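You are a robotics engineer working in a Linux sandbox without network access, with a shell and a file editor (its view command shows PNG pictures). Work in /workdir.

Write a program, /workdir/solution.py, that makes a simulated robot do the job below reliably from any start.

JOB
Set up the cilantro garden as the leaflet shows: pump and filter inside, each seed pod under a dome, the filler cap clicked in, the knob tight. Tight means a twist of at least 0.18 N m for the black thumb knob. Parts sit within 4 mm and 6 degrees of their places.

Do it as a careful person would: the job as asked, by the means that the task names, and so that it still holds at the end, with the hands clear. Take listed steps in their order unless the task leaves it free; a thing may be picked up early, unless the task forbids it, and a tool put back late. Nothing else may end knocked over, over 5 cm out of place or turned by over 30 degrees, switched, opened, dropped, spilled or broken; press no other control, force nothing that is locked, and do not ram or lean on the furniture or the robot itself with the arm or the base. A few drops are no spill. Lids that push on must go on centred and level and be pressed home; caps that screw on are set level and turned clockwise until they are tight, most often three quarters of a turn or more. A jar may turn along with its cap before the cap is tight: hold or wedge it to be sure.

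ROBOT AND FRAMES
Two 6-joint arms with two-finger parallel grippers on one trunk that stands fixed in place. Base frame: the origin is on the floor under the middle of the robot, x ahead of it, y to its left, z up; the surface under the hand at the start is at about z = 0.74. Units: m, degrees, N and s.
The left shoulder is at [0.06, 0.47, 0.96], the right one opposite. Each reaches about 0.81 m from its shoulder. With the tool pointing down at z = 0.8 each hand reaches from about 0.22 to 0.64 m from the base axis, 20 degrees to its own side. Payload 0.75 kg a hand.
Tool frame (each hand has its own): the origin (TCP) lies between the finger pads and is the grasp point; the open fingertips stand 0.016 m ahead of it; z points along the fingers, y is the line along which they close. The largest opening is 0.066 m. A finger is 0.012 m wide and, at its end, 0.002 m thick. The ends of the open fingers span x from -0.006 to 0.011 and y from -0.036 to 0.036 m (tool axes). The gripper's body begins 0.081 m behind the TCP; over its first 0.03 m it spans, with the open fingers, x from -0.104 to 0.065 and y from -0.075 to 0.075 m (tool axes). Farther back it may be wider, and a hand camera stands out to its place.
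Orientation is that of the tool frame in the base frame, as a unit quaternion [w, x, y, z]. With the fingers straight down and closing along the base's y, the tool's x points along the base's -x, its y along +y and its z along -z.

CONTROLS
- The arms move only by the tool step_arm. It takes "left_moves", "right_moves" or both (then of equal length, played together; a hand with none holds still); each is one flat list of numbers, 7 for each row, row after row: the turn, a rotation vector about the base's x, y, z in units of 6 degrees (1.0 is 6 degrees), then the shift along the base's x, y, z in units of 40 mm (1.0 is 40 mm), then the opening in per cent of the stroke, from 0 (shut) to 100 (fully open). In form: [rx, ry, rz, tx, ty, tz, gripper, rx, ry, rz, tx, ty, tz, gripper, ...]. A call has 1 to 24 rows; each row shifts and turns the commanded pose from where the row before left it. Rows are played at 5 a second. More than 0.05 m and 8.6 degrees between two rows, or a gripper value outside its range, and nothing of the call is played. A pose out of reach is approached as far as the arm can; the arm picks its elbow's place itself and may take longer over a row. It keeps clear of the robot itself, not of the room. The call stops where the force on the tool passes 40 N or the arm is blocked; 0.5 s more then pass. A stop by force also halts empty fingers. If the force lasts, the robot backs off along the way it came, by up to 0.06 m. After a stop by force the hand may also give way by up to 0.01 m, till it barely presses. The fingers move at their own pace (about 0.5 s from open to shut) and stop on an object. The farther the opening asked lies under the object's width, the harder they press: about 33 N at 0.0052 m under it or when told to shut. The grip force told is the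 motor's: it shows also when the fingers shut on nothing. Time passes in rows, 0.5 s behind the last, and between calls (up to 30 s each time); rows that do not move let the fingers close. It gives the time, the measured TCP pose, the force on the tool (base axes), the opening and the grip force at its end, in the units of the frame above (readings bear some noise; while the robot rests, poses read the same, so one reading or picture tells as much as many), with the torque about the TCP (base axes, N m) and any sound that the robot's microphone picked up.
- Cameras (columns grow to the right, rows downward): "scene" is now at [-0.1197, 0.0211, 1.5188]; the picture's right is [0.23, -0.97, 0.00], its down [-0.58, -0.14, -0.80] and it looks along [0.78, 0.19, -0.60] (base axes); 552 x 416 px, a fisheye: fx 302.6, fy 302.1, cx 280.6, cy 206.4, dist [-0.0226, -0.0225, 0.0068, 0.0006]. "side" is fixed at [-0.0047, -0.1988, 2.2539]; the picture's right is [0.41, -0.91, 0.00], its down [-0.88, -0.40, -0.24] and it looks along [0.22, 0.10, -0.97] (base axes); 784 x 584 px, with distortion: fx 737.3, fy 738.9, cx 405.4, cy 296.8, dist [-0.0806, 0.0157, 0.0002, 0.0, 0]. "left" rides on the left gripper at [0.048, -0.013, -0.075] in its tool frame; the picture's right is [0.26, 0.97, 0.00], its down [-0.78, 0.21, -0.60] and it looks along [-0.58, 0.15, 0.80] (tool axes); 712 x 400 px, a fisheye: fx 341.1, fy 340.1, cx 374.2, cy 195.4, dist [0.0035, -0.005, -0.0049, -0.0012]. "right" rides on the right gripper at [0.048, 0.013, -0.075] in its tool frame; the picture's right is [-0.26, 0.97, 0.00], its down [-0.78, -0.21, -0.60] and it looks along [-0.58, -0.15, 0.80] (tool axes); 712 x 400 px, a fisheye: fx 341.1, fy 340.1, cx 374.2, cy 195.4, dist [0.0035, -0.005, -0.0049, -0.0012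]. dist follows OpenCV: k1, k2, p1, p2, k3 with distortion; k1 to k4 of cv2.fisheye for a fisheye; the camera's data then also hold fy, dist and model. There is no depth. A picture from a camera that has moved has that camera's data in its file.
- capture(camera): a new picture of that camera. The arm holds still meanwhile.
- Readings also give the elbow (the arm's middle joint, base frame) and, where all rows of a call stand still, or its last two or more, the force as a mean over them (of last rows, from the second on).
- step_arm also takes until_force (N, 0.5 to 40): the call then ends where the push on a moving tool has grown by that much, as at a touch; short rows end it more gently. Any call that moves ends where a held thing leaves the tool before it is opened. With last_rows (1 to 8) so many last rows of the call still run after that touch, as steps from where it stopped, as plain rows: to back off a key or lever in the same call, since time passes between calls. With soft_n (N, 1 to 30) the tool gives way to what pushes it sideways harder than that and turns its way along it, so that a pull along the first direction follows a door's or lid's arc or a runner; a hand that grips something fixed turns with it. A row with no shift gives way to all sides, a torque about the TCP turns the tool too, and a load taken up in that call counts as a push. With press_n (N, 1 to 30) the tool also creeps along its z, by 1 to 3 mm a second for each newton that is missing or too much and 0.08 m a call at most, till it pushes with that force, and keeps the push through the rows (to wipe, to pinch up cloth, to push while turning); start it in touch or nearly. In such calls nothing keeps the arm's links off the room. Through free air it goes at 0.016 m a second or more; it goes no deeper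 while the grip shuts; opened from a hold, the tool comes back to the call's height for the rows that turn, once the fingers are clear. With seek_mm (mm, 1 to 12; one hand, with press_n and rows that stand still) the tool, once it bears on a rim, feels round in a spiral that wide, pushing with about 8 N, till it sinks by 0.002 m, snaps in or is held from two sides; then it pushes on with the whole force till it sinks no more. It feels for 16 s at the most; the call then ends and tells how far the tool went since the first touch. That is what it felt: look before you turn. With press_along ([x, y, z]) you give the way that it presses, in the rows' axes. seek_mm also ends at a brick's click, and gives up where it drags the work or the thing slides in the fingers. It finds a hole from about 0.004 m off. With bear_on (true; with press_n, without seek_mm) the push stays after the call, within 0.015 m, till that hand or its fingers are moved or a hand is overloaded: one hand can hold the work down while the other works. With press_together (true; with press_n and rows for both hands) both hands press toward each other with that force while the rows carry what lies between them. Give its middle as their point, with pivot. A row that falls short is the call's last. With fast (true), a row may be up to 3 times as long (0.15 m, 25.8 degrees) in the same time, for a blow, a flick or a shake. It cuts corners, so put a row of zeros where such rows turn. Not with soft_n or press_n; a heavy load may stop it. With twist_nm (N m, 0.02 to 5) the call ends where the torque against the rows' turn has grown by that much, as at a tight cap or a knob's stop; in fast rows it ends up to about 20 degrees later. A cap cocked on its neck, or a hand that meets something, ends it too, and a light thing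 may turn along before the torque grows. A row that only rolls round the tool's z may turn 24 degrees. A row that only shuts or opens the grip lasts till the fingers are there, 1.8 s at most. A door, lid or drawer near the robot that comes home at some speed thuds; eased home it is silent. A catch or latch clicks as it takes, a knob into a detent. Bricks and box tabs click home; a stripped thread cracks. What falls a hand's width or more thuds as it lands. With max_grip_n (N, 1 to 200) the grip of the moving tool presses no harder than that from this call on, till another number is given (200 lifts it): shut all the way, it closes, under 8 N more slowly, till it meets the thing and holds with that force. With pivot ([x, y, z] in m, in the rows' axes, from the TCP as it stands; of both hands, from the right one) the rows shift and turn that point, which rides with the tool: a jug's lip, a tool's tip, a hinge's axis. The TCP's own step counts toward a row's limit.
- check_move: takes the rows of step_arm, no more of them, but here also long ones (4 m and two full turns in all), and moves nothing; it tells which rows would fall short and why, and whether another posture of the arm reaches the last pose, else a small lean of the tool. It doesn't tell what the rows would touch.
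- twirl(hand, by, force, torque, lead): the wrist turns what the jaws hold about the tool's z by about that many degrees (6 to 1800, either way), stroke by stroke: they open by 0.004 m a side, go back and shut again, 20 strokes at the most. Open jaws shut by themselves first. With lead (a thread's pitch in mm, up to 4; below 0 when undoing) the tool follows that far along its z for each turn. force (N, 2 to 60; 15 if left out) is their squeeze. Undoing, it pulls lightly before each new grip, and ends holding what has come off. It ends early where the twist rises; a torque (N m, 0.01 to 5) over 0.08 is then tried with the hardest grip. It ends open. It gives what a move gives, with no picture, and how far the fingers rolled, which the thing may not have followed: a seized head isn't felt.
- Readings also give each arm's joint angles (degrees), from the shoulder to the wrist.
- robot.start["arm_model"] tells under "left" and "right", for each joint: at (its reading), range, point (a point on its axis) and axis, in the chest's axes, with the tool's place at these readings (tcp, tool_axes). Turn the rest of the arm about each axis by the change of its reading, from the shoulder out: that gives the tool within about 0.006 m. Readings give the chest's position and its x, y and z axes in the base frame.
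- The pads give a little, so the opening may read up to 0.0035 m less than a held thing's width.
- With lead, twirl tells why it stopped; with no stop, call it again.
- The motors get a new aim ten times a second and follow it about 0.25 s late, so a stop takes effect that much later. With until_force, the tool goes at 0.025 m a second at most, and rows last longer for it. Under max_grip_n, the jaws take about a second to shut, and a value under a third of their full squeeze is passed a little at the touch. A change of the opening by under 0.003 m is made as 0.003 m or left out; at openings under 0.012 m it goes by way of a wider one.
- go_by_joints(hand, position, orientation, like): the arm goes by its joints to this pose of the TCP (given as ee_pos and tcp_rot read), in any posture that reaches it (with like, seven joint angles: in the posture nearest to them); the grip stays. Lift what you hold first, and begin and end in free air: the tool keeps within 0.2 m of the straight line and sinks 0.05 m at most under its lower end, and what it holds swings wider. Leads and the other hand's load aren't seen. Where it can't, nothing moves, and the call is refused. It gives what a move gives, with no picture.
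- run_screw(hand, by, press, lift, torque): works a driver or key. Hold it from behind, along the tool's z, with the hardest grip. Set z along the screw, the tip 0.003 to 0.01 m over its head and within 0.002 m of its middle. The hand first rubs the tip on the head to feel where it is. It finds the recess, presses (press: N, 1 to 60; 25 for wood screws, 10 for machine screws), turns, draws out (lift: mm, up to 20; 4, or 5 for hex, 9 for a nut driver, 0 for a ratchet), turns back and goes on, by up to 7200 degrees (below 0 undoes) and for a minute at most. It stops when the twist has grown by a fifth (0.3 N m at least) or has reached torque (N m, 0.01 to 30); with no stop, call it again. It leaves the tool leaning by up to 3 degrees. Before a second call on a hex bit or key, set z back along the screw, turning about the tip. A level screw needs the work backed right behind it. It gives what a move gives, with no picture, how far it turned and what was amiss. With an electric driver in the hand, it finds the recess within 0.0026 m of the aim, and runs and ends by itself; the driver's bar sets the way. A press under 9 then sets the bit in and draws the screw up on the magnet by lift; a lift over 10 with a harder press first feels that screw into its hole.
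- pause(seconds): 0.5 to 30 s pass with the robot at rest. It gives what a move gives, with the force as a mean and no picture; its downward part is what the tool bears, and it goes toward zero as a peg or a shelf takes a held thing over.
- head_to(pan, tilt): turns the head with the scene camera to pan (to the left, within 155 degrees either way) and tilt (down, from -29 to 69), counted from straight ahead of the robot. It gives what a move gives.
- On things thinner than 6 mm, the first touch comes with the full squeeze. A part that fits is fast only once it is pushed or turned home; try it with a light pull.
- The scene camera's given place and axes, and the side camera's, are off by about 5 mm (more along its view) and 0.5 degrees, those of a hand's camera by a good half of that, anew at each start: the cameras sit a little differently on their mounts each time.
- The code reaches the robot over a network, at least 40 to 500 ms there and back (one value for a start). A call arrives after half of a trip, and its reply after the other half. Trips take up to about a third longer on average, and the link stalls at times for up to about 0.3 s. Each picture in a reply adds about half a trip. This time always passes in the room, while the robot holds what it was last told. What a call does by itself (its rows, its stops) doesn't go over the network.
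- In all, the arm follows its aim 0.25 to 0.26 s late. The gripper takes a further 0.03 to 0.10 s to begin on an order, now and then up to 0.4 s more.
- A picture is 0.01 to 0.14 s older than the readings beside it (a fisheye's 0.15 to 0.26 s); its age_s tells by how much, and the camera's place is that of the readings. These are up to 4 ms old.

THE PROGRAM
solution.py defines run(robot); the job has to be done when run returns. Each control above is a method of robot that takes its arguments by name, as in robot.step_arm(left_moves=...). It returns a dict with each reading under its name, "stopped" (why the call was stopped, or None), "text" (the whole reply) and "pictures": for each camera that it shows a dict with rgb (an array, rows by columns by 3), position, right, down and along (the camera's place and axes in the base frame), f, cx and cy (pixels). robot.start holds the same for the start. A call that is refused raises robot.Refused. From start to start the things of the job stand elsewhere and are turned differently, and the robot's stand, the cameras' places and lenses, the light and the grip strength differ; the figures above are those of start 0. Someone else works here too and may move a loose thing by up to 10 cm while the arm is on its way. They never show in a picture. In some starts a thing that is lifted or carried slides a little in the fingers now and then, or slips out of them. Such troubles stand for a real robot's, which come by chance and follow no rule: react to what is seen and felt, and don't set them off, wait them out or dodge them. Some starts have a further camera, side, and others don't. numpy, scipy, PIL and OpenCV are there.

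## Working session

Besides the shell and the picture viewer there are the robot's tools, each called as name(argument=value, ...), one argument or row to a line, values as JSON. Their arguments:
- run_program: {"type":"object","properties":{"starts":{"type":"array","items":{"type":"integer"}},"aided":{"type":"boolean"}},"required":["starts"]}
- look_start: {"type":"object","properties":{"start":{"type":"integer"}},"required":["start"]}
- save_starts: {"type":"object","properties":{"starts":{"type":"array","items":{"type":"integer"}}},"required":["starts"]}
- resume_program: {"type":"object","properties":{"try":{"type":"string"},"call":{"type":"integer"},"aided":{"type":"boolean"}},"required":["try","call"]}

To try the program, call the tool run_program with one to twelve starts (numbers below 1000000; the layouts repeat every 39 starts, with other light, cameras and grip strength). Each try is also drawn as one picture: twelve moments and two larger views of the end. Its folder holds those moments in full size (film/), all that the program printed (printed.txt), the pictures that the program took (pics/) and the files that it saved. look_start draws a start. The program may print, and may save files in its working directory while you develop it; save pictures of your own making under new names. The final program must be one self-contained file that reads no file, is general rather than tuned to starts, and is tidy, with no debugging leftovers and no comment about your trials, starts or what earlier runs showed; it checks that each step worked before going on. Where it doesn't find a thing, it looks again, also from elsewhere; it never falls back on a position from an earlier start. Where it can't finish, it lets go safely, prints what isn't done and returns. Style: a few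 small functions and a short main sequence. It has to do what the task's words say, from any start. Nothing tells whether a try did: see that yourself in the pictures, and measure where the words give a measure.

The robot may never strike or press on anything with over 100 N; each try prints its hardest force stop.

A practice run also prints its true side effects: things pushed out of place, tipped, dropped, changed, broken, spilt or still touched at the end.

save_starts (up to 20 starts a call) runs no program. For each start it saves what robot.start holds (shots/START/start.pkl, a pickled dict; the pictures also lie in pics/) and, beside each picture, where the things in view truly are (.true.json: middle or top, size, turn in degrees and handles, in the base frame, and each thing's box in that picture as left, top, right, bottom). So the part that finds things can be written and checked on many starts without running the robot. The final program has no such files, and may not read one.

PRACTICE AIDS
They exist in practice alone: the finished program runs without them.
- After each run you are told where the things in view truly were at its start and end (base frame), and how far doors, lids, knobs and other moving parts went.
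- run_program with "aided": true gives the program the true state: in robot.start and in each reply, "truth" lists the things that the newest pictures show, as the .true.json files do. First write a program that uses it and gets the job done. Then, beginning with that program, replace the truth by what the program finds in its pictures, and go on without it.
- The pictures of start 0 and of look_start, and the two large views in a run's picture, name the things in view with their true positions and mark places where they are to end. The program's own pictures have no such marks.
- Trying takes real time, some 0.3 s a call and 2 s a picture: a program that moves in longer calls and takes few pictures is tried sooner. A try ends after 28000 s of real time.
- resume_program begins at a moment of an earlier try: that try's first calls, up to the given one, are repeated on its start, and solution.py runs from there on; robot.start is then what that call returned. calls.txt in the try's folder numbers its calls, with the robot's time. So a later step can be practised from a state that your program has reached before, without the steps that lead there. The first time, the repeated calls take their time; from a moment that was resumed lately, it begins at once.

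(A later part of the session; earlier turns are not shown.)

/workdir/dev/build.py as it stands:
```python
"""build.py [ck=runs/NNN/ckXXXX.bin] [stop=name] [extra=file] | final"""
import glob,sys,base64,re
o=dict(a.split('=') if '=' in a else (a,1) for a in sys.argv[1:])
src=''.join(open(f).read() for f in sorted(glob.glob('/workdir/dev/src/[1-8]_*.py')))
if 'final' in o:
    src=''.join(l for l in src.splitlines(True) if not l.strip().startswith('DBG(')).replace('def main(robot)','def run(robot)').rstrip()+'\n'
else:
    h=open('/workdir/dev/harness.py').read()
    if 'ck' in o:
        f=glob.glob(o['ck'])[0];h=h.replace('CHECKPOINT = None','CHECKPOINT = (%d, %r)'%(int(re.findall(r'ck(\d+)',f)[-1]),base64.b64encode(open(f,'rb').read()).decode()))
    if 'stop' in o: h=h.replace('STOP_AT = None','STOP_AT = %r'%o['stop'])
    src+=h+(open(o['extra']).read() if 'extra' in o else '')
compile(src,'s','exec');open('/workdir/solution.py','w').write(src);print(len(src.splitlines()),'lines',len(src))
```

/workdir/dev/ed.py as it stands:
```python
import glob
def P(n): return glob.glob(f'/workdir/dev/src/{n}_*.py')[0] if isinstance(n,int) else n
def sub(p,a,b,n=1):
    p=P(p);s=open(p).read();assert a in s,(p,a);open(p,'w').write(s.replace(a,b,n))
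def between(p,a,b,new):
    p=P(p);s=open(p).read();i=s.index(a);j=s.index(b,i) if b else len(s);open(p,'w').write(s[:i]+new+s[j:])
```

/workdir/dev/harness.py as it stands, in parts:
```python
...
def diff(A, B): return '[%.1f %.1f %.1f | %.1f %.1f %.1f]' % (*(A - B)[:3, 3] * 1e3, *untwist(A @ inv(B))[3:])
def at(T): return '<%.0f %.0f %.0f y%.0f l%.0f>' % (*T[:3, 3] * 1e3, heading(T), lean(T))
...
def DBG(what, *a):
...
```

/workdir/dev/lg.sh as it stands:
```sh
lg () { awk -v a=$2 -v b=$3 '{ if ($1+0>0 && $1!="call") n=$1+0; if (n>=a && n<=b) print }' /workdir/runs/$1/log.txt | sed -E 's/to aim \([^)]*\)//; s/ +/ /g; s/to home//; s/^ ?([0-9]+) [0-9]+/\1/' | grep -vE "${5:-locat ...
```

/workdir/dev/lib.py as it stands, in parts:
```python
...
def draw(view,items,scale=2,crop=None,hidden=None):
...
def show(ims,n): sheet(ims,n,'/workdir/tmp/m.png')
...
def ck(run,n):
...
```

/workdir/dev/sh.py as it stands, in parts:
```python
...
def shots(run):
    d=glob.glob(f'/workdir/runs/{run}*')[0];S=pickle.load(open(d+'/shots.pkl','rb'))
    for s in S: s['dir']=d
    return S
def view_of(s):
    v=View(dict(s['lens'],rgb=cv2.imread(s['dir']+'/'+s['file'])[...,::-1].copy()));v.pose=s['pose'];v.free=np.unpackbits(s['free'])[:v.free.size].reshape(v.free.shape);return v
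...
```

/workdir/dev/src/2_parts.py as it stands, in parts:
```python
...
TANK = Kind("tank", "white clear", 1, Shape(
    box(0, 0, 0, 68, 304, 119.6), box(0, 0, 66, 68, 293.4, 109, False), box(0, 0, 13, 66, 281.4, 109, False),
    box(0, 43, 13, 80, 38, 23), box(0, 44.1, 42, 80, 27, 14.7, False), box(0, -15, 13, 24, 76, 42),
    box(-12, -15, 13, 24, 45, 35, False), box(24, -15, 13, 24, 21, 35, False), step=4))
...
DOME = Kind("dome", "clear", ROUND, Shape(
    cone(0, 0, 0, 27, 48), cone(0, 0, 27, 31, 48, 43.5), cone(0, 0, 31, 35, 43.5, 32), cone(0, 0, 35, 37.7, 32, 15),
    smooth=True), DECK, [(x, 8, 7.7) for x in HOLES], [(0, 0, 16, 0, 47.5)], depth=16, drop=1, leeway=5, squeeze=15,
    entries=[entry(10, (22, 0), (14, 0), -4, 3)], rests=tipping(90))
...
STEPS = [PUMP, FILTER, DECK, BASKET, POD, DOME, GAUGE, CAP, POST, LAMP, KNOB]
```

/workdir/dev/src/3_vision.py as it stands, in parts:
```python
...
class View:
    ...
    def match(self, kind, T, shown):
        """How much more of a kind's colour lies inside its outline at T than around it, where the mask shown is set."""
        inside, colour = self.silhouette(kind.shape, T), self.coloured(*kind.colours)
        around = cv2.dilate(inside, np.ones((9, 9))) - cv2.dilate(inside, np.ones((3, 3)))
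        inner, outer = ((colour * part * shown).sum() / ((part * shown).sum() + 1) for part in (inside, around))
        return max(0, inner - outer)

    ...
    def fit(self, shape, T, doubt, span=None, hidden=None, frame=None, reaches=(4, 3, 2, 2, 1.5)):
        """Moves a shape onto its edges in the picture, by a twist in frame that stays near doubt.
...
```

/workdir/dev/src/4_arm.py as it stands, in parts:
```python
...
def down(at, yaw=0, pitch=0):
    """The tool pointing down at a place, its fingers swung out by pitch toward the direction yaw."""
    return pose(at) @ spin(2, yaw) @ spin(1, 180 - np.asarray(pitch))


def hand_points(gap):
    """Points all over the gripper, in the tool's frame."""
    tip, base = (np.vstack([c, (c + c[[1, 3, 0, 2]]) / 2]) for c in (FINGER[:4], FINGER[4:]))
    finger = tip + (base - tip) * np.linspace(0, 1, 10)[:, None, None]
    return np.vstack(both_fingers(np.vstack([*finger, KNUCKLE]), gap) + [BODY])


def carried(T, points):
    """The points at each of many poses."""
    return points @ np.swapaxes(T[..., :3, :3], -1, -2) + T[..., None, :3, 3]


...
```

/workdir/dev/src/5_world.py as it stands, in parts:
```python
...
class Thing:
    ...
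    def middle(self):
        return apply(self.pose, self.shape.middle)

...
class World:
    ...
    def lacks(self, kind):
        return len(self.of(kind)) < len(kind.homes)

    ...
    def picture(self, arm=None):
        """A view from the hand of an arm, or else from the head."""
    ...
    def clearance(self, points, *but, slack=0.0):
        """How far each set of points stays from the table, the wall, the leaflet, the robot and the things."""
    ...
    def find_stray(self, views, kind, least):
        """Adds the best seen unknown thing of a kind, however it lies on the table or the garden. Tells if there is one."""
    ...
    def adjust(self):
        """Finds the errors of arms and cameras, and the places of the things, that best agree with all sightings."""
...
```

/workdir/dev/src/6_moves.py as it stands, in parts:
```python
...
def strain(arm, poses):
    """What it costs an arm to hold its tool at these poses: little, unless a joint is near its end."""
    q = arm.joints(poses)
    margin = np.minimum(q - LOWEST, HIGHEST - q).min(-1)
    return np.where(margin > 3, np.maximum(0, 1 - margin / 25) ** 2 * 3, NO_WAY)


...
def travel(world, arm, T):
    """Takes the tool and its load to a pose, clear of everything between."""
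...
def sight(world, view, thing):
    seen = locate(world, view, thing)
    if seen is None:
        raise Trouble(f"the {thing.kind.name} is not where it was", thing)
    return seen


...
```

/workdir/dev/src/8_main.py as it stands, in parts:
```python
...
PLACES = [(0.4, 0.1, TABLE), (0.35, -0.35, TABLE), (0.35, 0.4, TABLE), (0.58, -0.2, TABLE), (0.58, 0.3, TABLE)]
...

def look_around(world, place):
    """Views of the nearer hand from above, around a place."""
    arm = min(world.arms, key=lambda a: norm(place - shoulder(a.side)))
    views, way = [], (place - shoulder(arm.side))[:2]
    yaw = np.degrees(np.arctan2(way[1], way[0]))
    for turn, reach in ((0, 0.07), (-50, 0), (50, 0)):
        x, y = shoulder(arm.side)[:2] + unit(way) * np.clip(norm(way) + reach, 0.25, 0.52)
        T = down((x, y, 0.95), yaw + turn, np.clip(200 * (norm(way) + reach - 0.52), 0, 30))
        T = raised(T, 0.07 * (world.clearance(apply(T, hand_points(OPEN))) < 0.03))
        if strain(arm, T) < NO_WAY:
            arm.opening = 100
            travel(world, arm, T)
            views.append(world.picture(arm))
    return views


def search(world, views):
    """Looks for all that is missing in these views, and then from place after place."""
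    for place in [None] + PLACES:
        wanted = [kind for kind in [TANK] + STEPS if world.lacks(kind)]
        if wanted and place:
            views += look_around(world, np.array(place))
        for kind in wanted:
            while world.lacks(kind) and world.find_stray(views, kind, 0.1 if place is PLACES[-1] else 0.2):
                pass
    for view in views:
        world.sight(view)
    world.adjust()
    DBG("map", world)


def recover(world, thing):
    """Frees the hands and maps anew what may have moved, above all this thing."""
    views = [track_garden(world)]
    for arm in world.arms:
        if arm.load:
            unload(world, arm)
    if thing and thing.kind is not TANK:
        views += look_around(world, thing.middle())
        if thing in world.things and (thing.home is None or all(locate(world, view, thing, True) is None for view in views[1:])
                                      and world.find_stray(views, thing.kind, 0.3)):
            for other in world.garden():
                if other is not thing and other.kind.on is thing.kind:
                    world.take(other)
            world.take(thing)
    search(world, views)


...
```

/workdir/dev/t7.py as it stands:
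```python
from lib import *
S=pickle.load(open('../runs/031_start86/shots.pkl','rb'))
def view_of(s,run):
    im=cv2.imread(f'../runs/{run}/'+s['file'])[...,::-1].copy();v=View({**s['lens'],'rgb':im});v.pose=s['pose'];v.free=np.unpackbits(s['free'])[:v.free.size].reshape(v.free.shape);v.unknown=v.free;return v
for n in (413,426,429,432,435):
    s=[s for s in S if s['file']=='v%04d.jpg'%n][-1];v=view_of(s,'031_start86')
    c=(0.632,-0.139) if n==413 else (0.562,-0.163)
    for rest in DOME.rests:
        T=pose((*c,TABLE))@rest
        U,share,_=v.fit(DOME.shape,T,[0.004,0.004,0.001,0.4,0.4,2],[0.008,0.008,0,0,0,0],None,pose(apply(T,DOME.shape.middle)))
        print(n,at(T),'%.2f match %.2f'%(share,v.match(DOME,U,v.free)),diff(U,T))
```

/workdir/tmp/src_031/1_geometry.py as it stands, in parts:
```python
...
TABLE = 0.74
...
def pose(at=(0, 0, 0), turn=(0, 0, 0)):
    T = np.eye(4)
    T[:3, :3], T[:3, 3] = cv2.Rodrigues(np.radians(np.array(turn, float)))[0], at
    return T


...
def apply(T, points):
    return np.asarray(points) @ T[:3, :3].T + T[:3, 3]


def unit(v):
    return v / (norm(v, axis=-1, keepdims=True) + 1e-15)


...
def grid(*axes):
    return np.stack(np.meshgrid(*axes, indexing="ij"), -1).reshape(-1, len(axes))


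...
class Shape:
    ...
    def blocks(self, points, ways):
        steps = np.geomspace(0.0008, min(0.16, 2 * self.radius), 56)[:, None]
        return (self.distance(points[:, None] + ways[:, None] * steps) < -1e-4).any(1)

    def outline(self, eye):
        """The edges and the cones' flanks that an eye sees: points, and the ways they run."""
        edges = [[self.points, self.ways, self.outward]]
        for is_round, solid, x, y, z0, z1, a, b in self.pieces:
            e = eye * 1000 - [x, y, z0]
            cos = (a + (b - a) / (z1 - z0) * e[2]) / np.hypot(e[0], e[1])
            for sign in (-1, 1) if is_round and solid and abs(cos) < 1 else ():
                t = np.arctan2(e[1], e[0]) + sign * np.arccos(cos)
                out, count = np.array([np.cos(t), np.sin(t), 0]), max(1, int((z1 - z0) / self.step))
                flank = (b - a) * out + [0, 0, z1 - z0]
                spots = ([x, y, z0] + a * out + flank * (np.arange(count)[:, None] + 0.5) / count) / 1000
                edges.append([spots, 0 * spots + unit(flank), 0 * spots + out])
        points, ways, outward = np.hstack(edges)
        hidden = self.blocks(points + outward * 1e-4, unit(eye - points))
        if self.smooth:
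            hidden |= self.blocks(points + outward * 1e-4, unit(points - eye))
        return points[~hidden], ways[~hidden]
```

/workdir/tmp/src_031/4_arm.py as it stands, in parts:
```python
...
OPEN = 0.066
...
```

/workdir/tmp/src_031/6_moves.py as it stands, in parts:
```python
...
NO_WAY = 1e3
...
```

View /workdir/tmp/m.png

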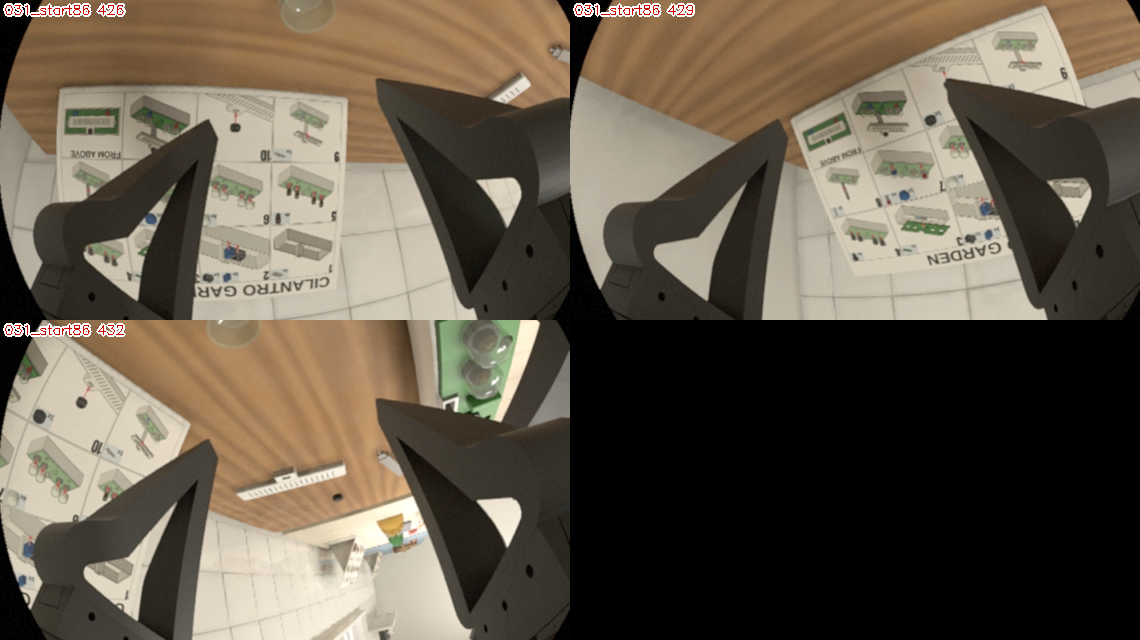

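```bash
cd /workdir/dev; . ~/.env; . lg.sh; grep -a -B3 -A4 "slipped" ../runs/031_start42/log.txt | cut -c1-160; python - <<'E'
from ed import *
between(8, "def look_around", "def recover", '''def look_around(world, place):
    """Up to three views of one hand on a place, from different sides."""
    yaws, pitches, heights = grid(range(0, 360, 20), (-20, 0, 20, 35), (0.16, 0.23)).T
    tools = np.array([down(place, *way) @ pose((0.04, 0, -height)) for *way, height in zip(yaws, pitches, heights)])
    cost = (pitches / 25) ** 2 + 10 * heights + NO_WAY * (world.clearance(carried(tools, hand_points(OPEN))) < 0.025)
    arm = min(world.arms, key=lambda a: np.sort(cost + strain(a, tools))[:20].sum())
    cost, views = cost + strain(arm, tools), []
    while len(views) < 3 and cost.min() < NO_WAY:
        arm.opening = 100
        travel(world, arm, tools[cost.argmin()])
        views.append(world.picture(arm))
        cost += NO_WAY * (np.cos(np.radians(yaws - yaws[cost.argmin()])) > 0.6)
    return views


def search(world, views):
    """Looks for all that is missing in these views, and then from place after place. A find is looked at from near."""
    for place in [None] + PLACES:
        wanted = [kind for kind in [TANK] + STEPS if world.lacks(kind)]
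        if wanted and place:
            views += look_around(world, np.array(place))
        for kind in wanted:
            while world.lacks(kind) and world.find_stray(views, kind, 0.1 if place is PLACES[-1] else 0.17):
                near = look_around(world, world.things[-1].middle())
                world.things.pop()
                views += near
                if not world.find_stray(near or views, kind, 0.1 if place is PLACES[-1] else 0.17):
                    break
    for view in views:
        world.sight(view)
    world.adjust()
    DBG("map", world)


''')
sub(1, '''            hidden |= self.blocks(points + outward * 1e-4, unit(points - eye))''', '''            hidden |= self.blocks(points + outward * 1e-4, unit(points - eye)) & (points[:, 2] > 0)''')
E
python t7.py | grep -E "^(413|435)"; cat fake.py | head -70
```

```text
 387   775 locate  pod share 0.85 [0.0 2.1 0.0 | -0.0 -0.1 0.0]
 391   783 grip    pod right gap 24.4 grip 16.4 [-1.3 -0.2 -1.6 | -0.4 0.1 0.1]
   call 393 step_arm ['heard: thud', 'stopped in row 13 (right hand): the held thing left the tool; the commanded pose is now the measured one'] {'heard': 'thud
Trouble: the pod slipped out of the fingers
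 395   792 locate  tank share 0.70 [0.9 0.3 -0.1 | 0.0 -0.0 -0.3]
 404   814 found   pod <493 -246 750 y-119 l86> 0.48
 404   814 map     22 things
 404   814 step    ===== pod cpu 83
413 <632 -139 740 y0 l0> 0.61 match 0.76 [1.9 0.0 1.2 | 0.0 -0.1 0.0]
413 <632 -139 764 y0 l90> 0.26 match 0.56 [-6.4 7.4 0.1 | -0.0 -0.0 0.0]
413 <632 -139 778 y0 l180> 0.35 match 0.74 [-4.6 -2.2 -0.4 | 0.0 -0.0 0.0]
435 <562 -163 740 y0 l0> 0.53 match 0.23 [0.2 -0.0 -0.0 | -0.0 0.0 0.0]
435 <562 -163 764 y0 l90> 0.25 match 0.47 [-6.8 9.3 -0.2 | -0.0 -0.0 0.2]
435 <562 -163 778 y0 l180> 0.46 match 0.56 [-6.3 -3.2 0.4 | 0.1 0.0 0.0]
import lib
from lib import *
from scipy.spatial.transform import Rotation as Rot
class Sim:
    class Refused(Exception): pass
    def __init__(s):
        s.start=FakeRobot.start;s.T={d:forward(d,q_of(s.start,d)) for d in SIGN};s.gap={d:.066 for d in SIGN};s.t=0;s.n=0;s.width=.03
    def reply(s):
        r={'stopped':None,'text':''};s.t+=.8;s.n+=1
        for d in SIGN:
            x,y,z,w=Rot.from_matrix(s.T[d][:3,:3]).as_quat();r.update({d+'_ee_pos':s.T[d][:3,3].copy(),d+'_tcp_rot':[w,x,y,z],d+'_finger_gap':s.gap[d],d+'_force':[0,0,0],d+'_torque':[0,0,0]})
        return r
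    def step_arm(s,**k):
        for d in SIGN:
            for r in np.reshape(k.get(d+'_moves',[]),(-1,7)):
                assert norm(r[:3])*6<=8.6 and norm(r[3:6])*.04<=.05,r
                p=s.T[d][:3,3]+r[3:6]*.04;s.T[d]=pose(turn=r[:3]*6)@s.T[d];s.T[d][:3,3]=p;s.t+=.2;s.gap[d]=r[6]*.00066 or s.width
        return s.reply()
    def pause(s,seconds): s.t+=seconds-.5;return s.reply()
lib.FRICTION=FRICTION*1e-3;lib.FRICTION_BY_REACH=0;lib.STIFFNESS=STIFFNESS*1e3
lib.look=lambda w,a:w.robot.pause(.5);lib.locate=lambda w,v,t,loose=0:t.pose;lib.check_hold=lambda w,a,v:0;lib.check_seat=lib.rehearse=lambda *a:None
def tg(w):
    for a in w.arms:
        if not a.parked: park(w,a)
lib.track_garden=tg;lib.tighten=lambda a:True;Arm.anchor=lambda s:0
_pick=lib.pick
def pick(w,t,a,tool,width): w.robot.width=width;_pick(w,t,a,tool,width)
lib.pick=pick
def rec(w,t): raise SystemExit
lib.recover=rec
def D(k,*a):
    if k=='plan': print('%s%s%.1f@%d'%(a[0].kind.name,a[1][1] and a[1][1].side[0],a[1][0],w.robot.t),end=' ')
    if k=='aside': print('ASIDE',a[0],at(a[1]),at(a[2]),a[3],end=' ')
    if k=='route' and (a[1] or a[2]<.008 or a[0]>.2 or a[3]): print('[rise %.2f bow %.2f clear %.3f beyond %.0f]'%a,end=' ')
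lib.DBG=D;lib.diff=lambda *a:0
for st in map(int,sys.argv[1:]):
    w,V=offline(st);w.robot=Sim()
    for a in w.arms: a.robot=w.robot;a.parked=False
    t0=time.time()
    try: assemble(w)
    except SystemExit: pass
    print('\n',st,'calls',w.robot.n,'sim %.0f'%w.robot.t,'cpu %.0f'%(time.time()-t0))
```

```bash
cd /workdir/dev; . ~/.env; cat > t7.py <<'E'
from sh import *
S=shots('031_start86');ims=[]
for n in (435,):
    s=[s for s in S if s['file']=='v%04d.jpg'%n][-1];v=view_of(s)
    for rest,doubt,span in ((DOME.rests[0],0.4,0),(DOME.rests[2],0.4,0),(DOME.rests[2],8,12)):
        T=pose((0.558,-0.165,TABLE))@rest
        U,share,_=v.fit(DOME.shape,T,[0.004,0.004,0.001,doubt,doubt,2],[0.008,0.008,0,span,span,0],None,pose(apply(T,DOME.shape.middle)))
        print(n,at(T),'%.2f match %.2f'%(share,v.match(DOME,U,v.free)),diff(U,T));ims.append(draw(v,[(DOME.shape,U)],3,(480,480)))
show(ims,3)
E
python t7.py
```

```text
435 <558 -165 740 y0 l0> 0.51 match 0.24 [4.0 1.9 0.1 | -0.0 0.0 0.0]
435 <558 -165 778 y0 l180> 0.55 match 0.55 [-1.5 -1.1 -0.0 | -0.0 0.0 0.0]
435 <558 -165 778 y0 l180> 0.68 match 0.56 [-3.0 -1.2 1.8 | 0.8 1.9 0.0]
```

View /workdir/tmp/m.png

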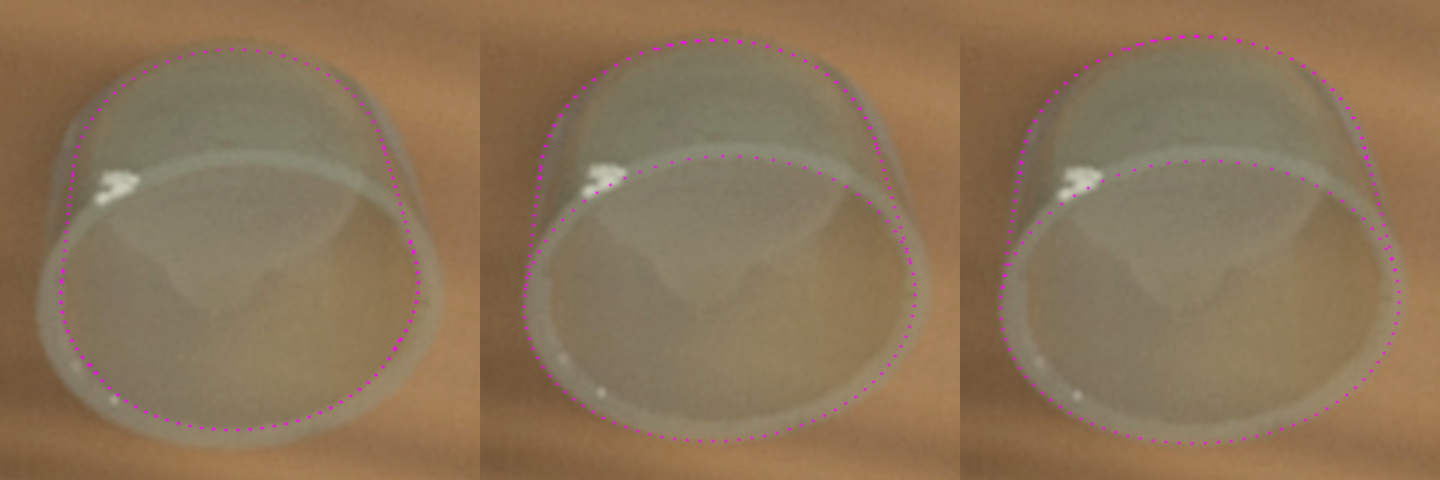

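```bash
cd /workdir/dev; . ~/.env; python - <<'E'
from ed import *
sub('fake.py',"lib.check_seat=lib.rehearse=lambda *a:None","lib.check_seat=lib.run_down=lambda *a:None;lib.sight_home=lambda w,a,b,h:b.pose@h")
E
python fake.py 47 2 4 2>&1 | tail -12 | cut -c1-700; python - <<'E'
from lib import *
import lib
w=ck('031_start86',432)
lib.travel=lambda w,a,T: print(a.side,at(T),end=' ')
w.picture=lambda a:0
for p in PLACES+[(0.64,-0.14,.76),(0.22,0.47,.76),(0.22,0,0.76),(0.68,0.0,.76),(0.33,0.03,0.83)]:
    print(p,end=' ');look_around(w,np.array(p));print()
E
python build.py
```

```text
deckl2.6@0 pumpl0.6@50 filterl2.6@76 deckl2.6@111 basketr2.3@142 basketr5.1@168 basketr2.5@193 basketl7.3@225 podr2.6@257 podr5.4@286 podr2.6@313 podl6.0@342 domer0.8@372 domer3.2@403 domer1.0@429 [rise 0.02 bow 0.06 clear 0.023 beyond 0] domer4.1@454 gaugel2.1@480 capl2.5@509 [rise 0.02 bow 0.06 clear 0.022 beyond 0] postl7.5@551 lampNone1000.0@598 ASIDE lamp <670 202 740 y170 l0> <496 252 740 y90 l0> left lampl2.7@631 [rise 0.22 bow 0.00 clear 0.029 beyond 0] knobl3.2@667 [rise 0.22 bow 0.00 clear 0.026 beyond 0] 
 47 calls 352 sim 692 cpu 16
deckl2.6@0 ASIDE cap <474 64 740 y-0 l0> <400 380 740 y0 l0> left ASIDE basket <332 -110 740 y0 l0> <412 -352 740 y0 l0> right ASIDE knob <432 253 740 y0 l0> <416 336 740 y0 l0> left ASIDE pump <409 167 740 y151 l0> <568 360 740 y45 l0> left [rise 0.02 bow 0.06 clear 0.037 beyond 0] ASIDE pod <247 -128 740 y0 l0> <400 -260 740 y0 l0> right ASIDE dome <410 37 740 y-0 l0> <356 -436 740 y0 l0> right [rise 0.24 bow 0.12 clear 0.019 beyond 0] pumpl0.8@217 filterl2.8@246 deckl2.6@273 basketr5.1@309 basketr2.3@340 [rise 0.00 bow 0.06 clear 0.029 beyond 0] basketr3.2@363 basketr2.3@386 podr5.4@414 podr2.6@437 podr3.7@461 podr4.8@487 domer3.2@517 domer1.0@545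 [rise 0.00 bow 0.06 clear 0.023 beyond 0]
 2 calls 426 sim 799 cpu 30
deckl2.6@0 ASIDE pod <369 -109 740 y-0 l0> <376 -396 740 y0 l0> right ASIDE dome <282 -156 740 y-0 l0> <520 -288 740 y0 l0> right pumpl0.7@116 filterl2.7@142 deckl2.6@172 basketr2.3@203 basketr5.5@227 basketr2.3@252 [rise 0.00 bow 0.06 clear 0.030 beyond 0] basketl7.9@275 podr2.6@303 podr5.8@329 podr2.9@353 podr4.2@377 domer0.8@406 domer3.5@435 [rise 0.02 bow 0.06 clear 0.026 beyond 0] domer1.0@463 [rise 0.02 bow 0.06 clear 0.023 beyond 0] domer4.0@488 [rise 0.02 bow 0.06 clear 0.027 beyond 0] gaugel3.4@514 capl2.3@550 [rise 0.00 bow 0.06 clear 0.025 beyond 0] postl7.4@595 lampl2.8@640 [rise 0.22 bow 0.00 clear 0.029 beyond 0] knobl3.6@675 [rise 0.06 bow 0.06 clear 0.026 beyond 0] [rise 0.22
 4 calls 367 sim 700 cpu 19
(0.4, 0.1, 0.74) left <360 100 900 y180 l180> left <380 65 900 y-120 l180> left <440 100 900 y-0 l180> 
(0.35, -0.35, 0.74) right <310 -350 900 y180 l180> right <330 -385 900 y-120 l180> right <370 -385 900 y-60 l180> 
(0.35, 0.4, 0.74) left <310 400 900 y180 l180> left <330 365 900 y-120 l180> left <370 365 900 y-60 l180> 
(0.58, -0.2, 0.74) right <542 -214 900 y-160 l180> right <573 -239 900 y-100 l180> right <549 -174 900 y140 l180> 
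(0.58, 0.3, 0.74) left <540 300 900 y180 l180> left <560 265 900 y-120 l180> left <587 339 900 y80 l180> 
(0.64, -0.14, 0.76) right <548 -140 897 y180 l160> right <594 -220 897 y-120 l160> 
(0.22, 0.47, 0.76) left <251 496 920 y40 l180> left <240 435 920 y-60 l180> left <213 509 920 y100 l180> 
(0.22, 0, 0.76) right <180 0 920 y180 l180> right <200 -35 920 y-120 l180> right <240 -35 920 y-60 l180> 
(0.68, 0.0, 0.76) right <585 -80 868 y-140 l145> 
(0.33, 0.03, 0.83) left <290 30 990 y180 l180> left <361 56 990 y40 l180> left <323 69 990 y100 l180> 
1849 lines 94451
```

```bash
cd /workdir/dev; . ~/.env; python - <<'E'
from ed import *
between(8, "    yaws, pitches, heights = grid", "    arm = min(world.arms", '''    ways = grid(range(0, 360, 20), (-20, 0, 20, 35), (0.04, 0.11), (0.16, 0.23))
    tools = np.array([down(place, yaw, pitch) @ pose((back, 0, -height)) for yaw, pitch, back, height in ways])
    cost = (ways[:, 1] / 25) ** 2 + 10 * ways[:, 2:].sum(1) + NO_WAY * (world.clearance(carried(tools, hand_points(OPEN))) < 0.025)
''')
sub(8, "np.radians(yaws - yaws[cost.argmin()])", "np.radians(ways[:, 0] - ways[cost.argmin(), 0])")
sub(8, "[:20].sum())", "[:40].sum())")
E
python build.py; cp -r src ../tmp/src_036
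```

```text
1849 lines 94463
```

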